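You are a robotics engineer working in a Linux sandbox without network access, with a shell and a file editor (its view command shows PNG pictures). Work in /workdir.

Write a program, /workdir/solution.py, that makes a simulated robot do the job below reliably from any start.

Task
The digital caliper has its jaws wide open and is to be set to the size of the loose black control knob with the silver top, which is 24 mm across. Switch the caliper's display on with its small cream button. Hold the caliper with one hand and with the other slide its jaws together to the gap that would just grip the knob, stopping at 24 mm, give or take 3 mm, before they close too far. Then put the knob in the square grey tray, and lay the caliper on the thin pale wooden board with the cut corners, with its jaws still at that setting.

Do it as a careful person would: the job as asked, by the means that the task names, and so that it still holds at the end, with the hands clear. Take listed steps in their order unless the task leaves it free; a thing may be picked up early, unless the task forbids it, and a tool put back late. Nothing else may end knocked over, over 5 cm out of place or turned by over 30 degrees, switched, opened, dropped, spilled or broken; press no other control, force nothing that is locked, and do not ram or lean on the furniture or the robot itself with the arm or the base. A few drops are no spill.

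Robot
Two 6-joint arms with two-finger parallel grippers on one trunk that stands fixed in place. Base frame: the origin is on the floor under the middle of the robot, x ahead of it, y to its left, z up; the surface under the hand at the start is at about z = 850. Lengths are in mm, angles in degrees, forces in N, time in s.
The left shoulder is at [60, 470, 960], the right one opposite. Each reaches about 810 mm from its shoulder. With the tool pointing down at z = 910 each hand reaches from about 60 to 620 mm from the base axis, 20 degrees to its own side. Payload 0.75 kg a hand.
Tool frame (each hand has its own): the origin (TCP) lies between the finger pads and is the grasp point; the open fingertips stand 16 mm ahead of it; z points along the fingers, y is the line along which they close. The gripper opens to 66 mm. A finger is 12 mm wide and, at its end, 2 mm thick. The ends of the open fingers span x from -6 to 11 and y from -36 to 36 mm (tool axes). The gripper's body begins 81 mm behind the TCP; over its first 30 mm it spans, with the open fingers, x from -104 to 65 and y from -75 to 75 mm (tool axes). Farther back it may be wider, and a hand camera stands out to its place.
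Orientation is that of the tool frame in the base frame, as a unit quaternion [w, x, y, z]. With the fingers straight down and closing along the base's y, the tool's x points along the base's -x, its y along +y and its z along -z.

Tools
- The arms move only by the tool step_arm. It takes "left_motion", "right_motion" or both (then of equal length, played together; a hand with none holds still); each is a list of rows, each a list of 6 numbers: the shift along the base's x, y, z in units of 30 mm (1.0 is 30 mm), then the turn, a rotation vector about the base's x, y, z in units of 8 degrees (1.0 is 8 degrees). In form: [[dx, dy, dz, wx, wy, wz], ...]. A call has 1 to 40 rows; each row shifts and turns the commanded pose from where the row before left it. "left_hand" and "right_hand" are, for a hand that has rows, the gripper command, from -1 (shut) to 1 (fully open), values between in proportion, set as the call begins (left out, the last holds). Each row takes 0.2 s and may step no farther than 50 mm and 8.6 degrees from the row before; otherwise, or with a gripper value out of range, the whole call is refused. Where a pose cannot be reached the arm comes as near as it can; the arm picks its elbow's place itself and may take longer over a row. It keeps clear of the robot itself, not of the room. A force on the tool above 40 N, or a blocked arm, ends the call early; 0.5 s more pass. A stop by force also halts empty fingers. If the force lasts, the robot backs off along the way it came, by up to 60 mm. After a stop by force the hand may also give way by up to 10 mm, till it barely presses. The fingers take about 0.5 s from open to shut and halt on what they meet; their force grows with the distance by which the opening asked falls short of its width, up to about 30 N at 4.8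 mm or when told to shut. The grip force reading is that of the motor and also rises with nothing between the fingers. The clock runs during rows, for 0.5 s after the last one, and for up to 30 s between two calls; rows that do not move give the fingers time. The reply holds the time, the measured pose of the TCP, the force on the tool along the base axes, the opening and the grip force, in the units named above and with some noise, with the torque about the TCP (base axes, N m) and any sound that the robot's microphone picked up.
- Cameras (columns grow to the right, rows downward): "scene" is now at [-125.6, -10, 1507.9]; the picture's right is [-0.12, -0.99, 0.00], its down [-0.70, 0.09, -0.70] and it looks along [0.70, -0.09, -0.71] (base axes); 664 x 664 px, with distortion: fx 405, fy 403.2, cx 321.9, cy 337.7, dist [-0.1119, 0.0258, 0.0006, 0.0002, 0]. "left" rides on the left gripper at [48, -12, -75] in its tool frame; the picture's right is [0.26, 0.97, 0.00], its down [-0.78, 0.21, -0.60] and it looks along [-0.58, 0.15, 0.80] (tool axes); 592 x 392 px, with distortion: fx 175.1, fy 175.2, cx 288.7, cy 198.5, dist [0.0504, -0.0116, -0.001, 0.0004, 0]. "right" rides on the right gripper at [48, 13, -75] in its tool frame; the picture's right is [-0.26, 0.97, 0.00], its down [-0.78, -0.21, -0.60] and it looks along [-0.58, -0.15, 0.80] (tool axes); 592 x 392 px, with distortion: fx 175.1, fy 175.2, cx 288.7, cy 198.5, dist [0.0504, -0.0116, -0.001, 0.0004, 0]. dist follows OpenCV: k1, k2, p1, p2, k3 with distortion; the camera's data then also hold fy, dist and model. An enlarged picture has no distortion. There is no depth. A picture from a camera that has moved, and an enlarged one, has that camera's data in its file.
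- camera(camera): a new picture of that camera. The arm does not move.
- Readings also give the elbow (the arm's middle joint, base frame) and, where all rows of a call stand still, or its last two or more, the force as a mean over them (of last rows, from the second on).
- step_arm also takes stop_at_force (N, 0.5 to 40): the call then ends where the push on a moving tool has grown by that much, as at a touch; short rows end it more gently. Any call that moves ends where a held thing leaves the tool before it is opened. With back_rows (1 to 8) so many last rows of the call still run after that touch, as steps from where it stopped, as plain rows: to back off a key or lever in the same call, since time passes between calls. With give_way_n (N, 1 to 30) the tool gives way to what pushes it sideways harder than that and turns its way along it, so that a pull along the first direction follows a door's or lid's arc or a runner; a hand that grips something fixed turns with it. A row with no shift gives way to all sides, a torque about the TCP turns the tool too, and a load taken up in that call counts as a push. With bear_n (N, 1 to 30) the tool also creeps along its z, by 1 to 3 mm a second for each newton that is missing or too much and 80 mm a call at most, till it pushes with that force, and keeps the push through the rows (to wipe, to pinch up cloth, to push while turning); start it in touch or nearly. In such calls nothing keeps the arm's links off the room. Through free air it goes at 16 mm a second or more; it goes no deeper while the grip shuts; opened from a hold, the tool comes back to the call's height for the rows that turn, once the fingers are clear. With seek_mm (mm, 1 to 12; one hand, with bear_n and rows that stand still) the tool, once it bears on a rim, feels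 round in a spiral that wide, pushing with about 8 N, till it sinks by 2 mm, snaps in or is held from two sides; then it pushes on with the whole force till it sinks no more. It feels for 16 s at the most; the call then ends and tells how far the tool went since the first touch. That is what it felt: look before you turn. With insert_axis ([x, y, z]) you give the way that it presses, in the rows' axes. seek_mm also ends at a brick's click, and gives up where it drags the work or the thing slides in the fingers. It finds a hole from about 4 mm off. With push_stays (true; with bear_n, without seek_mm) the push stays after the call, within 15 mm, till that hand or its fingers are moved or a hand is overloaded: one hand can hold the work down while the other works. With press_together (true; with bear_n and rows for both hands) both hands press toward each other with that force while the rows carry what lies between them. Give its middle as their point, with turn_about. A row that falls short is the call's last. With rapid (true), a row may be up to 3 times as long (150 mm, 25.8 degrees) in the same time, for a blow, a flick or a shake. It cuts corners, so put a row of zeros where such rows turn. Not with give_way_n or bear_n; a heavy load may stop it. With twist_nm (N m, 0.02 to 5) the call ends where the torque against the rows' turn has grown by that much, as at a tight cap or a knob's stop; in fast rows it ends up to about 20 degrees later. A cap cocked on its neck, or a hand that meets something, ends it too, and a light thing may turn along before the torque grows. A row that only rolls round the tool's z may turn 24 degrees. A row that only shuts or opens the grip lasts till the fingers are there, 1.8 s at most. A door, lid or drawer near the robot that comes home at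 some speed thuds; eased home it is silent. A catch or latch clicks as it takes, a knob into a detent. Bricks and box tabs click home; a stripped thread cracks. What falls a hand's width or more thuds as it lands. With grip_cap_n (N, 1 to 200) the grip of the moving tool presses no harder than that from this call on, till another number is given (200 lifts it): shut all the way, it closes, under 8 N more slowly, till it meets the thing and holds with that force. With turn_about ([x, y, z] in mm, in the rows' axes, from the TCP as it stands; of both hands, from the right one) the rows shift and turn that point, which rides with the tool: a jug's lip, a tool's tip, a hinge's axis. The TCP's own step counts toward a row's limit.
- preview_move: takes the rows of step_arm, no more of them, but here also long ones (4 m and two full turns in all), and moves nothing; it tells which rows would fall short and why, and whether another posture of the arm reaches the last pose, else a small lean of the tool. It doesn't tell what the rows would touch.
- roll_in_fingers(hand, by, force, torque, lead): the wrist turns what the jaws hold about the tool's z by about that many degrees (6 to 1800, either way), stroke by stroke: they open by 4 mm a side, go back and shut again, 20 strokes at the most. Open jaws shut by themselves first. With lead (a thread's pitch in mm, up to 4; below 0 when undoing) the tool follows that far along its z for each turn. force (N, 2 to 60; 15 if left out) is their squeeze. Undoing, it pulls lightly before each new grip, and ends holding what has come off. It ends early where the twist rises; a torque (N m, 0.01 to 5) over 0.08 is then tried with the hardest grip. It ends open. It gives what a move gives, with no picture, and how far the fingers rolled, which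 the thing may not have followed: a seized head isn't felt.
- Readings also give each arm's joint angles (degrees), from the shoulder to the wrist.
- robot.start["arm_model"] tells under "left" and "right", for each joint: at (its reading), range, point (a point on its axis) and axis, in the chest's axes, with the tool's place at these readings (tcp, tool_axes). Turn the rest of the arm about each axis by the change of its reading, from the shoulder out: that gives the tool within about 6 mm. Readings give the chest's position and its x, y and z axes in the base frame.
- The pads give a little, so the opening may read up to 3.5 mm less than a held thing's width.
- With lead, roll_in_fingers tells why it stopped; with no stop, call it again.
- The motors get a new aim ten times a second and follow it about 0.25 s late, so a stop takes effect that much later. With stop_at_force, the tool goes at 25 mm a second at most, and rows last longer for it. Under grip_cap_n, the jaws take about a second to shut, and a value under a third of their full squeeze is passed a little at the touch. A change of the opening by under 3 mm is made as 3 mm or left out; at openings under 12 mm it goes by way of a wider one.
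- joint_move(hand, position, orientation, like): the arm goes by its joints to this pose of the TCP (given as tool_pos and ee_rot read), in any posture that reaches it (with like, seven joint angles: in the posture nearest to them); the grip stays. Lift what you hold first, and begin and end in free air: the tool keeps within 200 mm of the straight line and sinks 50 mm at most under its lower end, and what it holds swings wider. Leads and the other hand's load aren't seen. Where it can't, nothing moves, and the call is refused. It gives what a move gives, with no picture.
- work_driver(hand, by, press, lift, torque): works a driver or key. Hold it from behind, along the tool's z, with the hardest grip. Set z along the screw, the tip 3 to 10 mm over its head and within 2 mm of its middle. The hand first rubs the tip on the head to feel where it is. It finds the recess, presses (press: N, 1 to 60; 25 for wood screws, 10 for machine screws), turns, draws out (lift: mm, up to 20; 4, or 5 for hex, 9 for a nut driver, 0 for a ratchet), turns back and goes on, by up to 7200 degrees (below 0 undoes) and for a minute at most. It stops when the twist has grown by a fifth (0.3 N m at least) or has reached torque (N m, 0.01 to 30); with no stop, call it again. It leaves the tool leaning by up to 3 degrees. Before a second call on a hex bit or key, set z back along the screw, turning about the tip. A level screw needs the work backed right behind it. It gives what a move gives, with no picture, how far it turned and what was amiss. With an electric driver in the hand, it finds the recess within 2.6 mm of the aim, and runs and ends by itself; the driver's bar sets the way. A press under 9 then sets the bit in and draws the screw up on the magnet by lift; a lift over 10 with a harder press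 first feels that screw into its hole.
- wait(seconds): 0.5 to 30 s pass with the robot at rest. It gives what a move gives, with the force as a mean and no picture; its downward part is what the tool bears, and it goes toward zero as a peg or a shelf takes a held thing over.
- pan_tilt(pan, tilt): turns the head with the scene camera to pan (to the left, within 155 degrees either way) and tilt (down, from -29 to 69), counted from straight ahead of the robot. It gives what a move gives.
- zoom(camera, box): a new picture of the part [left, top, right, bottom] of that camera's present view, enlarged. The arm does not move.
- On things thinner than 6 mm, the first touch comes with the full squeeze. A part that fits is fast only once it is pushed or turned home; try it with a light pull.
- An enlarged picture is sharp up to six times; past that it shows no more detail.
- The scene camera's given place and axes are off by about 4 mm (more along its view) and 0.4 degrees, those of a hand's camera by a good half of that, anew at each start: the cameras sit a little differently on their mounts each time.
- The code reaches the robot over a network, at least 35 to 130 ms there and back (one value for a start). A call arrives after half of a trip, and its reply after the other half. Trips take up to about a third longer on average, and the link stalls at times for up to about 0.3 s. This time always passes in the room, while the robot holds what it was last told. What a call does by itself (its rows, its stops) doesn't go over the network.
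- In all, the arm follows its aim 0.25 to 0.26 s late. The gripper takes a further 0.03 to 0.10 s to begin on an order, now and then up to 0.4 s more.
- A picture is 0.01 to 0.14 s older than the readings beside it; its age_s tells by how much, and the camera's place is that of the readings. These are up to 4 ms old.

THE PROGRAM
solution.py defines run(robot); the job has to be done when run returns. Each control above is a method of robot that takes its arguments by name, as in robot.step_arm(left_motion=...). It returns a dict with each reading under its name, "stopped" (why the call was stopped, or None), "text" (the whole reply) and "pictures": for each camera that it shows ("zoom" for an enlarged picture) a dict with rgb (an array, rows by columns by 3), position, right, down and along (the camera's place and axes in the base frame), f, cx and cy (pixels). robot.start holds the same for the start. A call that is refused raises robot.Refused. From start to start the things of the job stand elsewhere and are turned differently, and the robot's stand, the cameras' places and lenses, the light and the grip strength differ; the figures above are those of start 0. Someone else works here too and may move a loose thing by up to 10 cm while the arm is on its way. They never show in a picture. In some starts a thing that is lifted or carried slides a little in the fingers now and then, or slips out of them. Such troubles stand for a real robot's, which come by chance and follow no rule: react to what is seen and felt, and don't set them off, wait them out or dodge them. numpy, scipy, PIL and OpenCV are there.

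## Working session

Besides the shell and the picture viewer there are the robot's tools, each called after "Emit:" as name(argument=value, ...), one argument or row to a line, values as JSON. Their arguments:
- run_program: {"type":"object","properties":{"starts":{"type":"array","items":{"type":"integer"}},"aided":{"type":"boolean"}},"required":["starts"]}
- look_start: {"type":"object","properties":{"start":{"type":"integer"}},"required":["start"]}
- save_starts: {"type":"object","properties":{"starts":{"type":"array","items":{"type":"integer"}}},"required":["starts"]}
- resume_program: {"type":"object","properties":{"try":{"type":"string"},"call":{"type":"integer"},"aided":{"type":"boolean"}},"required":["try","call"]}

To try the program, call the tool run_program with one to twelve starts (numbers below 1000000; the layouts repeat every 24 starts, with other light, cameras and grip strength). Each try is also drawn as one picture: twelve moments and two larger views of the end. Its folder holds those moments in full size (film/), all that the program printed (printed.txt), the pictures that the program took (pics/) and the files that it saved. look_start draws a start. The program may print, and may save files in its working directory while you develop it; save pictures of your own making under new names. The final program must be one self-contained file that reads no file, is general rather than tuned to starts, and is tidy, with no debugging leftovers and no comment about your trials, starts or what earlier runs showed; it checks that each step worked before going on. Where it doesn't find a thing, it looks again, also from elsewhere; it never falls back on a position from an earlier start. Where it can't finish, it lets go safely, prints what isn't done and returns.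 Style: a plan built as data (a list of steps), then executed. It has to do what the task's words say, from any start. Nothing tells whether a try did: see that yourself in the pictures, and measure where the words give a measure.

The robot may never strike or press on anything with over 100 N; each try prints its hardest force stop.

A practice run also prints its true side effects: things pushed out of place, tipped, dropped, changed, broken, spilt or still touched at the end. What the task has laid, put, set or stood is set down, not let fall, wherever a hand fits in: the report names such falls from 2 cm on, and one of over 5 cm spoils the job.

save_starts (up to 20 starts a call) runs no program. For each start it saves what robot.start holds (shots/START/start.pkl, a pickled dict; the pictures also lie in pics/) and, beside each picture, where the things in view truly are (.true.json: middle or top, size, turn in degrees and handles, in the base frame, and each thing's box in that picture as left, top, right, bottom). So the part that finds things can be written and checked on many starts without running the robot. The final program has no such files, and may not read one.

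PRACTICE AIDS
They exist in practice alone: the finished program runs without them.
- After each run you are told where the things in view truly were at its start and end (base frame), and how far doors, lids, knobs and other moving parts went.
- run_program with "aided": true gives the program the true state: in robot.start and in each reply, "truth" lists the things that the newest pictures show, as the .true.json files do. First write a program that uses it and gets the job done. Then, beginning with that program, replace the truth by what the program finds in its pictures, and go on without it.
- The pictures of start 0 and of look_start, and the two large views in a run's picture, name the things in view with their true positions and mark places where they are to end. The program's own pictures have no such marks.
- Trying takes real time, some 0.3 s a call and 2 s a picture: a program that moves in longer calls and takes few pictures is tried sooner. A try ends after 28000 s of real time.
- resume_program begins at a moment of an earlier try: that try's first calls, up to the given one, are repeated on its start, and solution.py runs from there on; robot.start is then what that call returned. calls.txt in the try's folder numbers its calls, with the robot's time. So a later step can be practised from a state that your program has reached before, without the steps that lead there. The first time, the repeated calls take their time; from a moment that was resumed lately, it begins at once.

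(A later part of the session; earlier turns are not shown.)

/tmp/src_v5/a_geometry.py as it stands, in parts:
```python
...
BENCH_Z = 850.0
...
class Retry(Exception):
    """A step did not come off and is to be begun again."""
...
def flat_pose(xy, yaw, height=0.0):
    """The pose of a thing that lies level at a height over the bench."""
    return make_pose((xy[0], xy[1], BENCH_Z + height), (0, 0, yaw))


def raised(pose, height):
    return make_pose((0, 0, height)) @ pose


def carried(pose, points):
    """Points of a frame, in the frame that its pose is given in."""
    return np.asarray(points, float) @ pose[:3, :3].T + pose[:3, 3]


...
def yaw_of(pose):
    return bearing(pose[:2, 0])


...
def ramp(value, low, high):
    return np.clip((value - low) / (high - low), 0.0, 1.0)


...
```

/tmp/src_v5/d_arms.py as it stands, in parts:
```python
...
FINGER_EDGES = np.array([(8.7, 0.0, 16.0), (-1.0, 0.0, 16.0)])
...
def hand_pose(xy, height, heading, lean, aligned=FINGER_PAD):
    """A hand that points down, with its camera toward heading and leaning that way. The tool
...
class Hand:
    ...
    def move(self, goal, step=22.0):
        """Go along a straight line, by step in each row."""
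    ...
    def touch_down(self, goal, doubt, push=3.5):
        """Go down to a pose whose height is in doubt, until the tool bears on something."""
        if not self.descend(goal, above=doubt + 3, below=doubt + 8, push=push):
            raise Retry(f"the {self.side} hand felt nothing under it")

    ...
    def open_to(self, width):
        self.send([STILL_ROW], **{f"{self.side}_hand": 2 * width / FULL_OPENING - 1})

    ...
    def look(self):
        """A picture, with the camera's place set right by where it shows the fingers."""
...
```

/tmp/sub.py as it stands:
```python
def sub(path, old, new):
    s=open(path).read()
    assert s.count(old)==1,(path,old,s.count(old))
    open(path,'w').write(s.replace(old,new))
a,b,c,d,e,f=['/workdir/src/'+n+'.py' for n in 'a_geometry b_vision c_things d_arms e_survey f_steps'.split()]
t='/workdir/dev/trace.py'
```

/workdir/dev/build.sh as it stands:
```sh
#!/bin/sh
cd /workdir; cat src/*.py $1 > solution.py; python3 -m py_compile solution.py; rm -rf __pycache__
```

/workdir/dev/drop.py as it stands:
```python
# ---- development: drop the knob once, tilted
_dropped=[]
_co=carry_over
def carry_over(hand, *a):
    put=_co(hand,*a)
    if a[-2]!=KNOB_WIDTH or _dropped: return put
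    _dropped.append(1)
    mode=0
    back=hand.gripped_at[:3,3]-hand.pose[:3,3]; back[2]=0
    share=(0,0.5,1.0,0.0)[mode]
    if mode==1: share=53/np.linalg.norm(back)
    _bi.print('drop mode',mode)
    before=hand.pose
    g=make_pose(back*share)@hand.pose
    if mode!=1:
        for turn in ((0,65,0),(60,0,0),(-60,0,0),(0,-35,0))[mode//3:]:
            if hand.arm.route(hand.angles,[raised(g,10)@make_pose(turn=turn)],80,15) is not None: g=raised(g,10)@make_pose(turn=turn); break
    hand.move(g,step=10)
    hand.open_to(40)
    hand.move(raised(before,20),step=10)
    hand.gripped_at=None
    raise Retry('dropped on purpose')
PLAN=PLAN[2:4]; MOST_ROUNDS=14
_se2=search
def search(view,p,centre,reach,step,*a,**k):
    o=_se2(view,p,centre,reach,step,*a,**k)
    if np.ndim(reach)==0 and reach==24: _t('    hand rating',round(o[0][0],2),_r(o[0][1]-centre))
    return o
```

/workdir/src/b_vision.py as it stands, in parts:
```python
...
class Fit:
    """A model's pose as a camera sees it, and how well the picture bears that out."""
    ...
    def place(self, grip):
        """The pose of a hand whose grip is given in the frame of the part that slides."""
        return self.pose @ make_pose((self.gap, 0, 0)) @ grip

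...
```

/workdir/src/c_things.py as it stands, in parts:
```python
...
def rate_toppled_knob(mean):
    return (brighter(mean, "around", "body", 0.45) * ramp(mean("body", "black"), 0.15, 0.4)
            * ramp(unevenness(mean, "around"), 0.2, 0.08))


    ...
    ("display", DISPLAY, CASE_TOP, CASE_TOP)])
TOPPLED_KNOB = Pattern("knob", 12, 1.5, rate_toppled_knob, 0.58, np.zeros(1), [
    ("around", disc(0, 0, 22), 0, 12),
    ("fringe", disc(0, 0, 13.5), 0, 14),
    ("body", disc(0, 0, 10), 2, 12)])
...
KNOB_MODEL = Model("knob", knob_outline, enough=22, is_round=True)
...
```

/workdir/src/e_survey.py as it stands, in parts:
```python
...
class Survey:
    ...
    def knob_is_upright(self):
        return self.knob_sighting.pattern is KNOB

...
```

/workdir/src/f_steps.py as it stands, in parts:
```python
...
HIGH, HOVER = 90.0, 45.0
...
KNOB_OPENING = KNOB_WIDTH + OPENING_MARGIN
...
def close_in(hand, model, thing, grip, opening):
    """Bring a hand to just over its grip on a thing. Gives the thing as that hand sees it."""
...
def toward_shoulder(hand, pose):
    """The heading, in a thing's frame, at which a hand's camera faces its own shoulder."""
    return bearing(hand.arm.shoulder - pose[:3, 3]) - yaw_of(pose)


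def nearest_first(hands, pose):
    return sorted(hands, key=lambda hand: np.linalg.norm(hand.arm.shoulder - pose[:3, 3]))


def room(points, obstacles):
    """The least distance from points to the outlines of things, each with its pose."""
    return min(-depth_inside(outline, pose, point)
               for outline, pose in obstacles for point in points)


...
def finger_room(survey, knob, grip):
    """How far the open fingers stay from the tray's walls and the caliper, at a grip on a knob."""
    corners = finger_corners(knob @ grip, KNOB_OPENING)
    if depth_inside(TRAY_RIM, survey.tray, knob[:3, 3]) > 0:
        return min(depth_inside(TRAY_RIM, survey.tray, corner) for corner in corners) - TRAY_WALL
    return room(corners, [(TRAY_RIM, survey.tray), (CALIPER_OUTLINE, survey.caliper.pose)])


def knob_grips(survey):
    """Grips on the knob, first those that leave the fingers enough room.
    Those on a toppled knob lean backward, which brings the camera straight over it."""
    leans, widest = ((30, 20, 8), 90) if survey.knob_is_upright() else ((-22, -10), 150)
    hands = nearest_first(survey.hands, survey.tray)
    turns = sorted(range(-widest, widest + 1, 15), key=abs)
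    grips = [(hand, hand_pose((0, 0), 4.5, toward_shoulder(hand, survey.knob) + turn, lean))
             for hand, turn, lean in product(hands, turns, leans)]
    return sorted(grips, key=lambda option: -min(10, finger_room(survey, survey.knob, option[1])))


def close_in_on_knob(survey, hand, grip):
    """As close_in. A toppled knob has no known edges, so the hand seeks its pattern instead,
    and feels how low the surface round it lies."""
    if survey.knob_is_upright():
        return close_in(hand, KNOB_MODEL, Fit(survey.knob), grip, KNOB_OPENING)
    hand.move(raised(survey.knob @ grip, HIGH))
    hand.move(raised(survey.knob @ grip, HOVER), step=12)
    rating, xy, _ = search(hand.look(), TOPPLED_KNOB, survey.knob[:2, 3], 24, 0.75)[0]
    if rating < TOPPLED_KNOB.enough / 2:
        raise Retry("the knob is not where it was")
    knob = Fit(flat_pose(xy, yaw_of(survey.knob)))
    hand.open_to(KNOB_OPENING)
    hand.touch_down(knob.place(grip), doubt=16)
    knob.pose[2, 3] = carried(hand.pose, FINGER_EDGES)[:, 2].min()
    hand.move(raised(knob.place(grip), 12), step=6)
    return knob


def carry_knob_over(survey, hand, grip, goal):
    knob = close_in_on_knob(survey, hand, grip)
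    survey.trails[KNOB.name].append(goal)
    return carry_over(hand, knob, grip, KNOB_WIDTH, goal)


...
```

View /tmp/m.png

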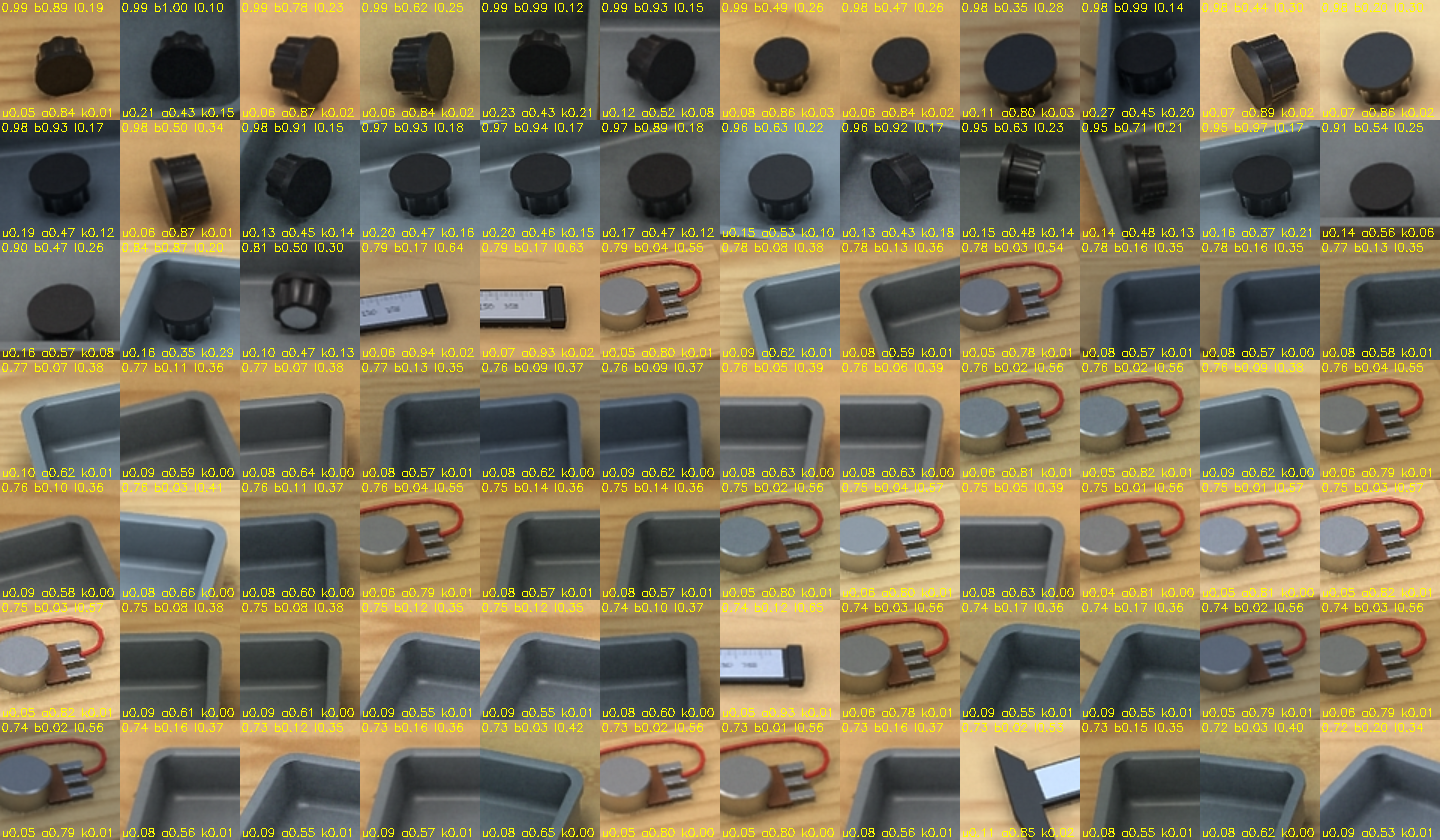

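```bash
cd /workdir; cat > /tmp/ed.py <<'EOF'
exec(open('/tmp/sub.py').read())
sub(c,'ramp(mean("body", "black"), 0.15, 0.4)','ramp(mean("body", "black"), -0.4, 0.45)')
sub(c,'rate_toppled_knob, 0.58,','rate_toppled_knob, 0.6,')
s=open(f).read()
i=s.index('def knob_grips'); j=s.index('def carry_knob_over')
s=s[:i]+'''def knob_grips(survey):
    """Grips on the knob, first those that leave the fingers enough room."""
    grips = [(hand, hand_pose((0, 0), 4.5, toward_shoulder(hand, survey.knob) + turn, lean))
             for hand, turn, lean in product(nearest_first(survey.hands, survey.tray),
                                             sorted(range(-90, 91, 15), key=abs), (30, 20, 8))]
    return sorted(grips, key=lambda option: -min(10, finger_room(survey, survey.knob, option[1])))


def close_in_on_knob(survey, hand, grip):
    """As close_in. A toppled knob has no known edges, so the hand seeks its pattern instead,
    and feels for the surface beside it to learn how far along the line of sight it lies."""
    if survey.knob_is_upright():
        return close_in(hand, KNOB_MODEL, Fit(survey.knob), grip, KNOB_OPENING)
    hand.move(raised(survey.knob @ grip, HIGH))
    hand.move(raised(survey.knob @ grip, HOVER), step=12)
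    view = hand.look()
    rating, xy, _ = search(view, TOPPLED_KNOB, survey.knob[:2, 3], 24, 0.75)[0]
    if rating < TOPPLED_KNOB.enough / 2:
        raise Retry("the knob is not where it was")
    hand.open_to(KNOB_OPENING)
    hand.touch_down(flat_pose(xy, yaw_of(survey.knob)) @ grip, doubt=16)
    surface = carried(hand.pose, FINGER_EDGES)[:, 2].min() - BENCH_Z
    to_eye = view.eye - (*xy, BENCH_Z + TOPPLED_KNOB.height)
    knob = Fit(flat_pose(xy + surface * to_eye[:2] / to_eye[2], yaw_of(survey.knob), surface))
    hand.move(raised(knob.place(grip), 12), step=6)
    return knob


'''+s[j:]
open(f,'w').write(s)
EOF
python3 /tmp/ed.py; awk 'length>100{print FILENAME": "FNR": "length}' src/*.py;  dev/build.sh "dev/trace.py dev/drop.py"; sed -i 's/MOST_ROUNDS=14/MOST_ROUNDS=13/' dev/drop.py
```

```text
(no output)
```

Emit:
run_program(
  starts=[24,4,14,16,9,21],
  aided=true,
)

```text
start 24: the program ran to its end; ended at 283 s after 156 calls; force stops 0; side effects: spare knob tipped; grey tray was pushed out of place; spare control knob was let fall 5 cm into its place; picture: runs/027_start24/film.png
truly, at the start (base frame, mm): digital caliper middle [347.0, -24.0, 853.0], turned -90.0 degrees; caliper slider middle [359.0, -20.0, 857.0], slid to 70.0 (shut 0.0, open 149.0); spare control knob middle [450.0, 100.0, 857.0], turned -90.0 degrees; grey tray top [480.0, 200.0, 854.0], turned -90.0 degrees; maple cover blank middle [291.0, -307.0, 854.0], turned 19.0 degrees; grey tray middle [480.0, 200.0, 862.0], turned -90.0 degrees; soldering jig middle [540.0, 20.0, 864.0], turned -75.0 degrees; pot nut spanner middle [480.0, 325.0, 851.0], turned -88.0 degrees; white guitar pick middle [528.0, 295.0, 851.0], turned -86.0 degrees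; orange guitar pick middle [528.0, 335.0, 851.0], turned -122.0 degrees
truly, at the end (base frame, mm): caliper power button middle [350.0, -22.0, 864.0], slid to -0.0 (shut 0.0, open 1.0); digital caliper middle [347.0, -24.0, 853.0], turned -90.0 degrees; caliper slider middle [359.0, -20.0, 857.0], slid to 70.0 (shut 0.0, open 149.0); spare control knob middle [342.0, 223.0, 864.0], turned -7.0 degrees; grey tray top [381.0, 185.0, 854.0], turned -87.0 degrees; maple cover blank middle [291.0, -307.0, 854.0], turned 19.0 degrees; spare guitar neck middle [505.0, -453.0, 863.0], turned -90.0 degrees; pot nut spanner middle [480.0, 325.0, 851.0], turned -88.0 degrees; brass wire brush middle [532.0, 519.0, 862.0], turned -98.0 degrees; orange guitar pick middle [528.0, 335.0, 851.0], turned -122.0 degrees; grey tray middle [381.0, 185.0, 862.0], turned -87.0 degrees; white guitar pick middle [528.0, 295.0, 851.0], turned -86.0 degrees; kitchen scale tare button middle [594.0, -425.0, 869.0], slid to -0.0 (shut 0.0, open 2.0); long fret stone middle [575.0, -535.0, 856.0], turned -86.0 degrees; yoghurt cup middle [584.0, 594.0, 877.0], turned -160.0 degrees; green screwdriver middle [568.0, -695.0, 858.0], turned -85.0 degrees
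truly, parts that move: caliper slider slides from 0 (shut) to 149 (open) mm: 70 at the start, 70 to 70 on the way, 70 at the end; kitchen scale tare button slides from 0 (shut) to 2 (open) mm: -0 at the start, -0 to -0 on the way, -0 at the end; caliper power button slides from 0 (shut) to 1 (open) mm: -0 at the start, -0 to -0 on the way, -0 at the end; amplifier volume knob turns from 0 (shut) to 300 (open) degrees: 0 at the start, 0 to 0 on the way, 0 at the end
drop mode 0
[24] Beginning again: dropped on purpose.
[94] Beginning again: no hand can bring the knob within reach.
[103] Beginning again: no hand can bring the knob within reach.
[112] Beginning again: no hand can bring the knob within reach.
[121] Beginning again: no hand can bring the knob within reach.
[130] Beginning again: no hand can bring the knob within reach.
[139] Beginning again: no hand can bring the knob within reach.
[148] Beginning again: no hand can bring the knob within reach.
[156] Not done: stand the knob up if it has toppled.
calls 156 real 519

start 4: the program ran to its end; ended at 593 s after 383 calls; force stops 0; side effects: none; picture: runs/027_start4/film.png
truly, at the start (base frame, mm): digital caliper middle [397.0, -24.0, 853.0], turned -90.0 degrees; caliper slider middle [409.0, -20.0, 857.0], slid to 70.0 (shut 0.0, open 149.0); spare control knob middle [500.0, 100.0, 857.0], turned -90.0 degrees; grey tray top [548.0, 196.0, 854.0], turned 8.0 degrees; maple cover blank middle [341.0, -304.0, 854.0], turned 147.0 degrees; grey tray middle [548.0, 196.0, 862.0], turned 8.0 degrees; pot nut spanner middle [530.0, 325.0, 851.0], turned -88.0 degrees; soldering jig middle [590.0, 20.0, 864.0], turned -75.0 degrees; white guitar pick middle [578.0, 295.0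, 851.0], turned -86.0 degrees
truly, at the end (base frame, mm): caliper power button middle [400.0, -22.0, 864.0], slid to -0.0 (shut 0.0, open 1.0); digital caliper middle [397.0, -24.0, 853.0], turned -90.0 degrees; caliper slider middle [409.0, -20.0, 857.0], slid to 70.0 (shut 0.0, open 149.0); spare control knob middle [539.0, 184.0, 861.0], turned 7.0 degrees; grey tray top [545.0, 192.0, 854.0], turned 7.0 degrees; maple cover blank middle [341.0, -304.0, 854.0], turned 147.0 degrees; spare guitar neck middle [555.0, -453.0, 863.0], turned -90.0 degrees; pot nut spanner middle [530.0, 325.0, 851.0], turned -88.0 degrees; brass wire brush middle [582.0, 519.0, 862.0], turned -98.0 degrees; orange guitar pick middle [578.0, 335.0, 851.0], turned -122.0 degrees; white guitar pick middle [578.0, 295.0, 851.0], turned -86.0 degrees; long fret stone middle [625.0, -535.0, 856.0], turned -86.0 degrees; kitchen scale tare button middle [644.0, -425.0, 869.0], slid to -0.0 (shut 0.0, open 2.0); plastic template middle [359.0, 660.0, 731.0], turned -90.0 degrees; yoghurt cup middle [634.0, 594.0, 877.0], turned -160.0 degrees; grey tray middle [545.0, 192.0, 862.0], turned 7.0 degrees
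truly, parts that move: caliper slider slides from 0 (shut) to 149 (open) mm: 70 at the start, 70 to 70 on the way, 70 at the end; caliper power button slides from 0 (shut) to 1 (open) mm: -0 at the start, -0 to -0 on the way, -0 at the end; amplifier volume knob turns from 0 (shut) to 300 (open) degrees: 0 at the start, 0 to 0 on the way, 0 at the end; kitchen scale tare button slides from 0 (shut) to 2 (open) mm: -0 at the start, -0 to -0 on the way, -0 at the end
drop mode 0
[22] Beginning again: dropped on purpose.
[56] Beginning again: the left hand missed its grip.
[87] Beginning again: the left hand missed its grip.
[211] Beginning again: the left hand felt nothing under it.
[333] Beginning again: the left hand felt nothing under it.
[383] The job is done.
calls 383 real 717

start 14: the program ran to its end; ended at 359 s after 227 calls; force stops 0; side effects: none; picture: runs/027_start14/film.png
truly, at the start (base frame, mm): digital caliper middle [389.0, -23.0, 853.0], turned -118.0 degrees; caliper slider middle [400.0, -25.0, 857.0], slid to 70.0 (shut 0.0, open 149.0); spare control knob middle [504.0, 108.0, 857.0], turned -160.0 degrees; grey tray top [587.0, 148.0, 854.0], turned -88.0 degrees; maple cover blank middle [347.0, -283.0, 854.0], turned -149.0 degrees; grey tray middle [587.0, 148.0, 862.0], turned -88.0 degrees; soldering jig middle [590.0, 20.0, 864.0], turned -75.0 degrees; pot nut spanner middle [530.0, 325.0, 851.0], turned -88.0 degrees; white guitar pick middle [578.0, 295.0, 851.0], turned -86.0 degrees
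truly, at the end (base frame, mm): caliper power button middle [392.0, -23.0, 864.0], slid to -0.0 (shut 0.0, open 1.0); digital caliper middle [389.0, -23.0, 853.0], turned -118.0 degrees; caliper slider middle [400.0, -25.0, 857.0], slid to 70.0 (shut 0.0, open 149.0); spare control knob middle [592.0, 148.0, 861.0], turned 106.0 degrees; grey tray top [588.0, 147.0, 854.0], turned -88.0 degrees; maple cover blank middle [347.0, -283.0, 854.0], turned -149.0 degrees; spare guitar neck middle [555.0, -453.0, 863.0], turned -90.0 degrees; pot nut spanner middle [530.0, 325.0, 851.0], turned -88.0 degrees; brass wire brush middle [582.0, 519.0, 862.0], turned -98.0 degrees; orange guitar pick middle [578.0, 335.0, 851.0], turned -122.0 degrees; white guitar pick middle [578.0, 295.0, 851.0], turned -86.0 degrees; kitchen scale tare button middle [644.0, -425.0, 869.0], slid to -0.0 (shut 0.0, open 2.0); long fret stone middle [625.0, -535.0, 856.0], turned -86.0 degrees; plastic template middle [359.0, 660.0, 731.0], turned -90.0 degrees; yoghurt cup middle [634.0, 594.0, 877.0], turned -160.0 degrees; green screwdriver middle [618.0, -695.0, 858.0], turned -85.0 degrees
truly, parts that move: caliper slider slides from 0 (shut) to 149 (open) mm: 70 at the start, 70 to 70 on the way, 70 at the end; caliper power button slides from 0 (shut) to 1 (open) mm: -0 at the start, -0 to -0 on the way, -0 at the end; amplifier volume knob turns from 0 (shut) to 300 (open) degrees: 0 at the start, 0 to 0 on the way, 0 at the end; kitchen scale tare button slides from 0 (shut) to 2 (open) mm: -0 at the start, -0 to -0 on the way, -0 at the end
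drop mode 0
[24] Beginning again: dropped on purpose.
[227] The job is done.
calls 227 real 493

start 16: the program ran to its end; ended at 297 s after 187 calls; force stops 0; side effects: none; picture: runs/027_start16/film.png
truly, at the start (base frame, mm): digital caliper middle [351.0, -69.0, 853.0], turned -71.0 degrees; caliper slider middle [360.0, -62.0, 857.0], slid to 70.0 (shut 0.0, open 149.0); spare control knob middle [464.0, 51.0, 857.0], turned -120.0 degrees; grey tray top [499.0, 138.0, 854.0], turned -8.0 degrees; maple cover blank middle [279.0, -294.0, 854.0], turned 44.0 degrees; grey tray middle [499.0, 138.0, 862.0], turned -8.0 degrees; soldering jig middle [540.0, -30.0, 864.0], turned -75.0 degrees; pot nut spanner middle [480.0, 275.0, 851.0], turned -88.0 degrees; white guitar pick middle [528.0, 245.0, 851.0], turned -85.0 degrees; orange guitar pick middle [528.0, 285.0, 851.0], turned -121.0 degrees; steel bridge plate middle [645.0, -40.0, 857.0], turned -98.0 degrees
truly, at the end (base frame, mm): caliper power button middle [352.0, -67.0, 864.0], slid to -0.0 (shut 0.0, open 1.0); digital caliper middle [351.0, -69.0, 853.0], turned -71.0 degrees; caliper slider middle [360.0, -62.0, 857.0], slid to 70.0 (shut 0.0, open 149.0); spare control knob middle [498.0, 135.0, 861.0], turned 108.0 degrees; grey tray top [497.0, 138.0, 854.0], turned -8.0 degrees; maple cover blank middle [279.0, -294.0, 854.0], turned 44.0 degrees; spare guitar neck middle [505.0, -503.0, 863.0], turned -90.0 degrees; brass wire brush middle [532.0, 469.0, 862.0], turned -97.0 degrees; pot nut spanner middle [480.0, 275.0, 851.0], turned -88.0 degrees; kitchen scale tare button middle [594.0, -475.0, 869.0], slid to -0.0 (shut 0.0, open 2.0);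 orange guitar pick middle [528.0, 285.0, 851.0], turned -121.0 degrees; yoghurt cup middle [584.0, 545.0, 877.0], turned -160.0 degrees; long fret stone middle [575.0, -585.0, 856.0], turned -86.0 degrees; white guitar pick middle [528.0, 245.0, 851.0], turned -85.0 degrees; plastic template middle [308.0, 610.0, 731.0], turned -90.0 degrees; white plastic strip middle [278.0, 686.0, 730.0], turned -90.0 degrees
truly, parts that move: caliper slider slides from 0 (shut) to 149 (open) mm: 70 at the start, 70 to 70 on the way, 70 at the end; kitchen scale tare button slides from 0 (shut) to 2 (open) mm: -0 at the start, -0 to -0 on the way, -0 at the end; caliper power button slides from 0 (shut) to 1 (open) mm: -0 at the start, -0 to -0 on the way, -0 at the end; amplifier volume knob turns from 0 (shut) to 300 (open) degrees: 0 at the start, 0 to 0 on the way, 0 at the end
drop mode 0
[22] Beginning again: dropped on purpose.
[187] The job is done.
calls 187 real 406

start 9: the program ran to its end; ended at 354 s after 253 calls; force stops 0; side effects: spare knob tipped; spare control knob was let fall 3 cm into its place; picture: runs/027_start9/film.png
truly, at the start (base frame, mm): digital caliper middle [397.0, -24.0, 853.0], turned -90.0 degrees; caliper slider middle [409.0, -20.0, 857.0], slid to 70.0 (shut 0.0, open 149.0); spare control knob middle [497.0, 111.0, 857.0], turned 116.0 degrees; grey tray top [598.0, 165.0, 854.0], turned -72.0 degrees; maple cover blank middle [358.0, -245.0, 854.0], turned -111.0 degrees; soldering jig middle [590.0, 20.0, 864.0], turned -75.0 degrees; grey tray middle [598.0, 165.0, 862.0], turned -72.0 degrees; pot nut spanner middle [530.0, 325.0, 851.0], turned -88.0 degrees; white guitar pick middle [578.0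, 295.0, 851.0], turned -86.0 degrees
truly, at the end (base frame, mm): caliper power button middle [400.0, -22.0, 864.0], slid to -0.0 (shut 0.0, open 1.0); digital caliper middle [397.0, -24.0, 853.0], turned -90.0 degrees; caliper slider middle [409.0, -20.0, 857.0], slid to 70.0 (shut 0.0, open 149.0); spare control knob middle [642.0, 140.0, 861.0], turned -89.0 degrees; grey tray top [598.0, 165.0, 854.0], turned -72.0 degrees; maple cover blank middle [358.0, -245.0, 854.0], turned -111.0 degrees; spare guitar neck middle [555.0, -453.0, 863.0], turned -90.0 degrees; pot nut spanner middle [530.0, 325.0, 851.0], turned -88.0 degrees; brass wire brush middle [582.0, 519.0, 862.0], turned -98.0 degrees; orange guitar pick middle [578.0, 335.0, 851.0], turned -122.0 degrees; white guitar pick middle [578.0, 295.0, 851.0], turned -86.0 degrees; kitchen scale tare button middle [644.0, -425.0, 869.0], slid to -0.0 (shut 0.0, open 2.0); long fret stone middle [625.0, -535.0, 856.0], turned -86.0 degrees; plastic template middle [359.0, 660.0, 731.0], turned -90.0 degrees; yoghurt cup middle [634.0, 594.0, 877.0], turned -160.0 degrees; green screwdriver middle [618.0, -695.0, 858.0], turned -85.0 degrees
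truly, parts that move: caliper slider slides from 0 (shut) to 149 (open) mm: 70 at the start, 70 to 70 on the way, 70 at the end; filter pointer knob turns from 0 (shut) to 150 (open) degrees: 135 at the start, 135 to 135 on the way, 135 at the end; caliper power button slides from 0 (shut) to 1 (open) mm: -0 at the start, -0 to -0 on the way, -0 at the end; amplifier power switch turns from -22 (shut) to 22 (open) degrees: -22 at the start, -22 to -22 on the way, -22 at the end; amplifier volume knob turns from 0 (shut) to 300 (open) degrees: 0 at the start, 0 to 0 on the way, 0 at the end; kitchen scale tare button slides from 0 (shut) to 2 (open) mm: -0 at the start, -0 to -0 on the way, -0 at the end
drop mode 0
[25] Beginning again: dropped on purpose.
[37] Beginning again: no hand can bring the knob within reach.
[46] Beginning again: no hand can bring the knob within reach.
[55] Beginning again: no hand can bring the knob within reach.
[64] Beginning again: no hand can bring the knob within reach.
[85] Beginning again: the knob is nowhere to be seen.
[106] Beginning again: the knob is nowhere to be seen.
[127] Beginning again: the knob is nowhere to be seen.
[148] Beginning again: the knob is nowhere to be seen.
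[169] Beginning again: the knob is nowhere to be seen.
[190] Beginning again: the knob is nowhere to be seen.
[211] Beginning again: the knob is nowhere to be seen.
[232] Beginning again: the knob is nowhere to be seen.
[253] Beginning again: the knob is nowhere to be seen.
[253] Not done: stand the knob up if it has toppled; put the knob in the tray.
calls 253 real 620

start 21: the program ran to its end; ended at 393 s after 257 calls; force stops 0; side effects: none; picture: runs/027_start21/film.png
truly, at the start (base frame, mm): digital caliper middle [370.0, -2.0, 853.0], turned -89.0 degrees; caliper slider middle [381.0, 2.0, 857.0], slid to 70.0 (shut 0.0, open 149.0); spare control knob middle [453.0, 81.0, 857.0], turned -89.0 degrees; grey tray top [544.0, 184.0, 854.0], turned 113.0 degrees; maple cover blank middle [392.0, -247.0, 854.0], turned -100.0 degrees; soldering jig middle [540.0, 20.0, 864.0], turned -75.0 degrees; grey tray middle [544.0, 184.0, 862.0], turned 113.0 degrees; pot nut spanner middle [480.0, 325.0, 851.0], turned -88.0 degrees; white guitar pick middle [528.0, 295.0, 851.0], turned -85.0 degrees; orange guitar pick middle [528.0, 335.0, 851.0], turned -121.0 degrees
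truly, at the end (base frame, mm): caliper power button middle [373.0, 0.0, 864.0], slid to -0.0 (shut 0.0, open 1.0); digital caliper middle [370.0, -2.0, 853.0], turned -89.0 degrees; caliper slider middle [381.0, 2.0, 857.0], slid to 70.0 (shut 0.0, open 149.0); spare control knob middle [551.0, 174.0, 861.0], turned -107.0 degrees; grey tray top [547.0, 182.0, 854.0], turned 113.0 degrees; maple cover blank middle [392.0, -247.0, 854.0], turned -100.0 degrees; spare guitar neck middle [505.0, -453.0, 863.0], turned -90.0 degrees; pot nut spanner middle [480.0, 325.0, 851.0], turned -88.0 degrees; brass wire brush middle [532.0, 519.0, 862.0], turned -97.0 degrees; orange guitar pick middle [528.0, 335.0, 851.0], turned -121.0 degrees; white guitar pick middle [528.0, 295.0, 851.0], turned -85.0 degrees; kitchen scale tare button middle [594.0, -425.0, 869.0], slid to -0.0 (shut 0.0, open 2.0); long fret stone middle [575.0, -535.0, 856.0], turned -86.0 degrees; yoghurt cup middle [584.0, 595.0, 877.0], turned -160.0 degrees; green screwdriver middle [568.0, -695.0, 858.0], turned -85.0 degrees; plastic template middle [308.0, 660.0, 731.0], turned -90.0 degrees
truly, parts that move: caliper slider slides from 0 (shut) to 149 (open) mm: 70 at the start, 70 to 70 on the way, 70 at the end; caliper power button slides from 0 (shut) to 1 (open) mm: -0 at the start, -0 to -0 on the way, -0 at the end; amplifier volume knob turns from 0 (shut) to 300 (open) degrees: 0 at the start, 0 to 0 on the way, 0 at the end; kitchen scale tare button slides from 0 (shut) to 2 (open) mm: -0 at the start, -0 to -0 on the way, -0 at the end
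drop mode 0
[24] Beginning again: dropped on purpose.
[257] The job is done.
calls 257 real 510
```

```bash
cd /workdir; grep -v -E "sink|rating (cal|tray|board)" runs/027_start24/trace.txt | sed -n 32,70p | cut -c1-150; echo; grep -E "rating knob|found knob|Begin" runs/027_start9/trace.txt | sed -n 3,50p; grep -B12 "felt nothing" runs/027_start4/trace.txt | head -30 | cut -c1-140
```

```text
    rating knob 0.31 [588.0, -365.0]
    rating knob 0.3 [587.0, -365.0]
    rating knob 0.17 [441.0, 176.0]
    rating knob 0.17 [441.0, 176.0]
    rating knob 0.78 [458.0, 247.0]
    rating knob 0.06 [467.0, 242.0]
 [34] found knob [458.5, 246.6] -4 scene toppled
Next: stand the knob up if it has toppled.
 [35] found tray [478.0, 199.6] 90 scene 
 [36] found board [290.2, -302.7] 18 scene 
 [37] left move [459.0, 244.0, 962.0] hd 91 err [-7.3, -2.0, -11.4] [0.9, 2.1, 0.1] F [-15.0, 8.0, -4.0] w 66.0
 [38] left move [459.0, 244.0, 917.0] hd 91 err [-0.1, 0.6, 0.5] [0.3, 0.6, -0.3] F [3.0, -1.0, 7.0] w 66.0
 [39] left look shift [3.2, 2.2, -3.3]
    hand rating 0.92 [-8.2, -13.5]
 [40] left open_to 43 -> 43.0 0.1 [457.6, 245.0, 915.7] [4.0, -2.0, 6.0]
 [41] left move [450.0, 231.0, 891.0] hd 91 err [-0.5, 1.6, 0.3] [-0.1, 0.2, -0.1] F [4.0, -0.0, 6.0] w 43.0
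 [58] left touched err [0.7, -0.5, -3.4] [-0.1, -0.5, -0.1] F [2.0, -0.0, 10.0]
 [59] left move [450.0, 231.0, 885.0] hd 91 err [0.1, -1.1, -0.5] [-0.3, -0.5, -0.2] F [-0.0, -0.0, -9.0] w 43.0
 [60] left move [450.0, 231.0, 879.0] hd 91 err [-0.4, -0.0, 0.2] [0.2, 0.4, 0.2] F [-11.0, 6.0, 2.0] w 43.0
 [66] left open_to 0 -> 23.5 33.0 [450.6, 231.2, 872.0] [5.0, -2.0, 8.0]
 [67] left move [451.0, 231.0, 910.0] hd 91 err [2.0, -0.9, 0.1] [-0.1, -0.3, -0.1] F [0.0, 0.0, -10.0] w 23.5
 [68] left move [397.0, 224.0, 910.0] hd 93 err [0.8, 1.0, 2.2] [0.0, -0.2, -0.0] F [16.0, -9.0, -1.0] w 23.5
 [69] left move [341.0, 217.0, 910.0] hd 95 err [1.0, 0.2, 0.8] [-0.3, -0.1, -0.1] F [14.0, -9.0, -2.0] w 23.5
 [70] left move [341.0, 217.0, 885.0] hd 95 err [-2.0, -0.0, 1.1] [-0.2, -0.2, 0.1] F [2.0, -0.0, 7.0] w 23.5
 [80] left touched err [2.0, -1.7, 0.5] [-0.4, -0.4, -0.0] F [8.0, -6.0, 13.0]
 [81] left open_to 42 -> 41.4 0.0 [341.3, 217.1, 870.9] [1.0, -1.0, 7.0]
 [82] left move [341.0, 217.0, 906.0] hd 95 err [1.0, -0.5, -1.5] [0.2, -0.1, 0.2] F [0.0, 0.0, -10.0] w 41.4
 [83] left move [342.0, 217.0, 954.0] hd 95 err [-0.0, -0.3, 1.0] [-0.0, 0.0, -0.1] F [3.0, -1.0, -10.0] w 41.4
 [84] left move [304.0, 442.0, 1061.0] hd 180 err [3.0, 2.0, 4.1] [-0.4, -1.6, 0.3] F [1.0, -1.0, -10.0] w 41.4
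 [85] left open_to 66 -> 66.0 0.1 [306.9, 444.1, 1065.6] [5.0, -0.0, -4.0]
 [87] found caliper [361.0, 13.8] -90 scene 
    gauge 45.0 -> 69.5
    rating knob 0.25 [342.0, 163.0]
    rating knob 0.31 [588.0, -365.0]
    rating knob 0.25 [342.0, 178.0]
    rating knob 0.31 [587.0, -365.0]
    rating knob 0.74 [354.0, 229.0]
    rating knob 0.17 [362.0, 227.0]
 [92] found knob [354.4, 228.9] 2 scene toppled

Beginning again: dropped on purpose.
    rating knob 0.35 [645.0, -368.0]
    rating knob 0.15 [556.0, 201.0]
    rating knob 0.36 [644.0, -368.0]
    rating knob 0.34 [676.0, 148.0]
    rating knob 0.85 [655.0, 147.0]
    rating knob 0.23 [674.0, 155.0]
 [35] found knob [654.7, 146.5] 6 scene toppled
Beginning again: no hand can bring the knob within reach.
    rating knob 0.34 [645.0, -368.0]
    rating knob 0.34 [676.0, 148.0]
    rating knob 0.36 [644.0, -368.0]
    rating knob 0.15 [556.0, 201.0]
    rating knob 0.65 [656.0, 146.0]
    rating knob 0.28 [675.0, 152.0]
 [44] found knob [656.1, 146.4] -4 scene toppled
Beginning again: no hand can bring the knob within reach.
    rating knob 0.35 [645.0, -368.0]
    rating knob 0.34 [676.0, 148.0]
    rating knob 0.36 [644.0, -368.0]
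    rating knob 0.15 [556.0, 201.0]
    rating knob 0.74 [656.0, 146.0]
    rating knob 0.27 [674.0, 153.0]
 [53] found knob [655.6, 146.2] 4 scene toppled
Beginning again: no hand can bring the knob within reach.
    rating knob 0.34 [645.0, -368.0]
    rating knob 0.36 [645.0, -368.0]
    rating knob 0.33 [676.0, 149.0]
    rating knob 0.15 [556.0, 201.0]
    rating knob 0.65 [656.0, 147.0]
    rating knob 0.27 [674.0, 153.0]
 [62] found knob [656.1, 147.0] 4 scene toppled
Beginning again: no hand can bring the knob within reach.
    rating knob 0.34 [645.0, -368.0]
    rating knob 0.15 [556.0, 201.0]
    rating knob 0.36 [644.0, -368.0]
    rating knob 0.34 [676.0, 148.0]
    rating knob 0.55 [656.0, 147.0]
    rating knob 0.0 [662.0, 153.0]
    rating knob 0.16 [676.0, 192.0]
    rating knob 0.35 [686.0, 162.0]
    rating knob 0.34 [426.0, -42.0]
    rating knob 0.02 [606.0, -208.0]
    rating knob 0.19 [633.0, 195.0]
    rating knob 0.21 [633.0, 195.0]
    rating knob 0.1 [426.0, -156.0]
    rating knob 0.17 [637.0, 93.0]
Beginning again: the knob is nowhere to be seen.
 [200]   sink [-0.6, 0.8, -6.2] F [0.0, -2.0, 5.0] 20.8
 [201]   sink [-0.7, 0.9, -9.0] F [-4.0, 9.0, 4.0] 20.8
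 [202]   sink [-0.6, 0.7, -10.3] F [-3.0, 6.0, 4.0] 20.8
 [203]   sink [-0.4, 0.5, -12.3] F [-4.0, 6.0, 4.0] 20.8
 [204]   sink [-0.4, 0.1, -14.2] F [-4.0, 7.0, 5.0] 20.8
 [205]   sink [-0.3, 0.0, -15.3] F [-4.0, 8.0, 3.0] 20.8
 [206]   sink [-0.1, -0.5, -16.8] F [-4.0, 7.0, 4.0] 20.8
 [207]   sink [0.4, -1.1, -17.9] F [-2.0, 0.0, 4.0] 20.8
 [208]   sink [0.4, -1.1, -18.6] F [-3.0, -1.0, 6.0] 20.8
 [209]   sink [0.7, -1.0, -19.3] F [-0.0, -3.0, 6.0] 20.8
 [210]   sink [0.4, -0.1, -21.2] F [0.0, -2.0, 5.0] 20.8
 [211]   sink [0.2, -0.1, -22.8] F [1.0, -3.0, 6.0] 20.8
   ! touch_down the left hand felt nothing under it
Beginning again: the left hand felt nothing under it.
--
 [322]   sink [0.0, -0.0, -2.5] F [-0.0, -3.0, 5.0] 20.8
 [323]   sink [0.1, 0.0, -3.7] F [1.0, -3.0, 4.0] 20.8
 [324]   sink [-0.5, 0.7, -5.9] F [1.0, -3.0, 5.0] 20.8
 [325]   sink [-0.5, 0.8, -7.7] F [-1.0, 0.0, 6.0] 20.8
 [326]   sink [0.3, 1.2, -10.1] F [-3.0, 6.0, 4.0] 20.8
 [327]   sink [0.1, 1.7, -12.1] F [-4.0, 8.0, 2.0] 20.8
 [328]   sink [-0.1, 1.5, -13.4] F [-4.0, 10.0, 4.0] 20.8
 [329]   sink [-0.5, 1.4, -16.0] F [-5.0, 10.0, 4.0] 20.8
 [330]   sink [0.0, 0.2, -18.0] F [-3.0, 10.0, 3.0] 20.8
 [331]   sink [-0.4, -0.2, -19.7] F [-5.0, 10.0, 4.0] 20.8
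 [332]   sink [-0.0, -0.9, -20.8] F [-4.0, 8.0, 3.0] 20.8
 [333]   sink [0.5, -1.6, -21.5] F [-3.0, 5.0, 4.0] 20.8
   ! touch_down the left hand felt nothing under it
Beginning again: the left hand felt nothing under it.
```

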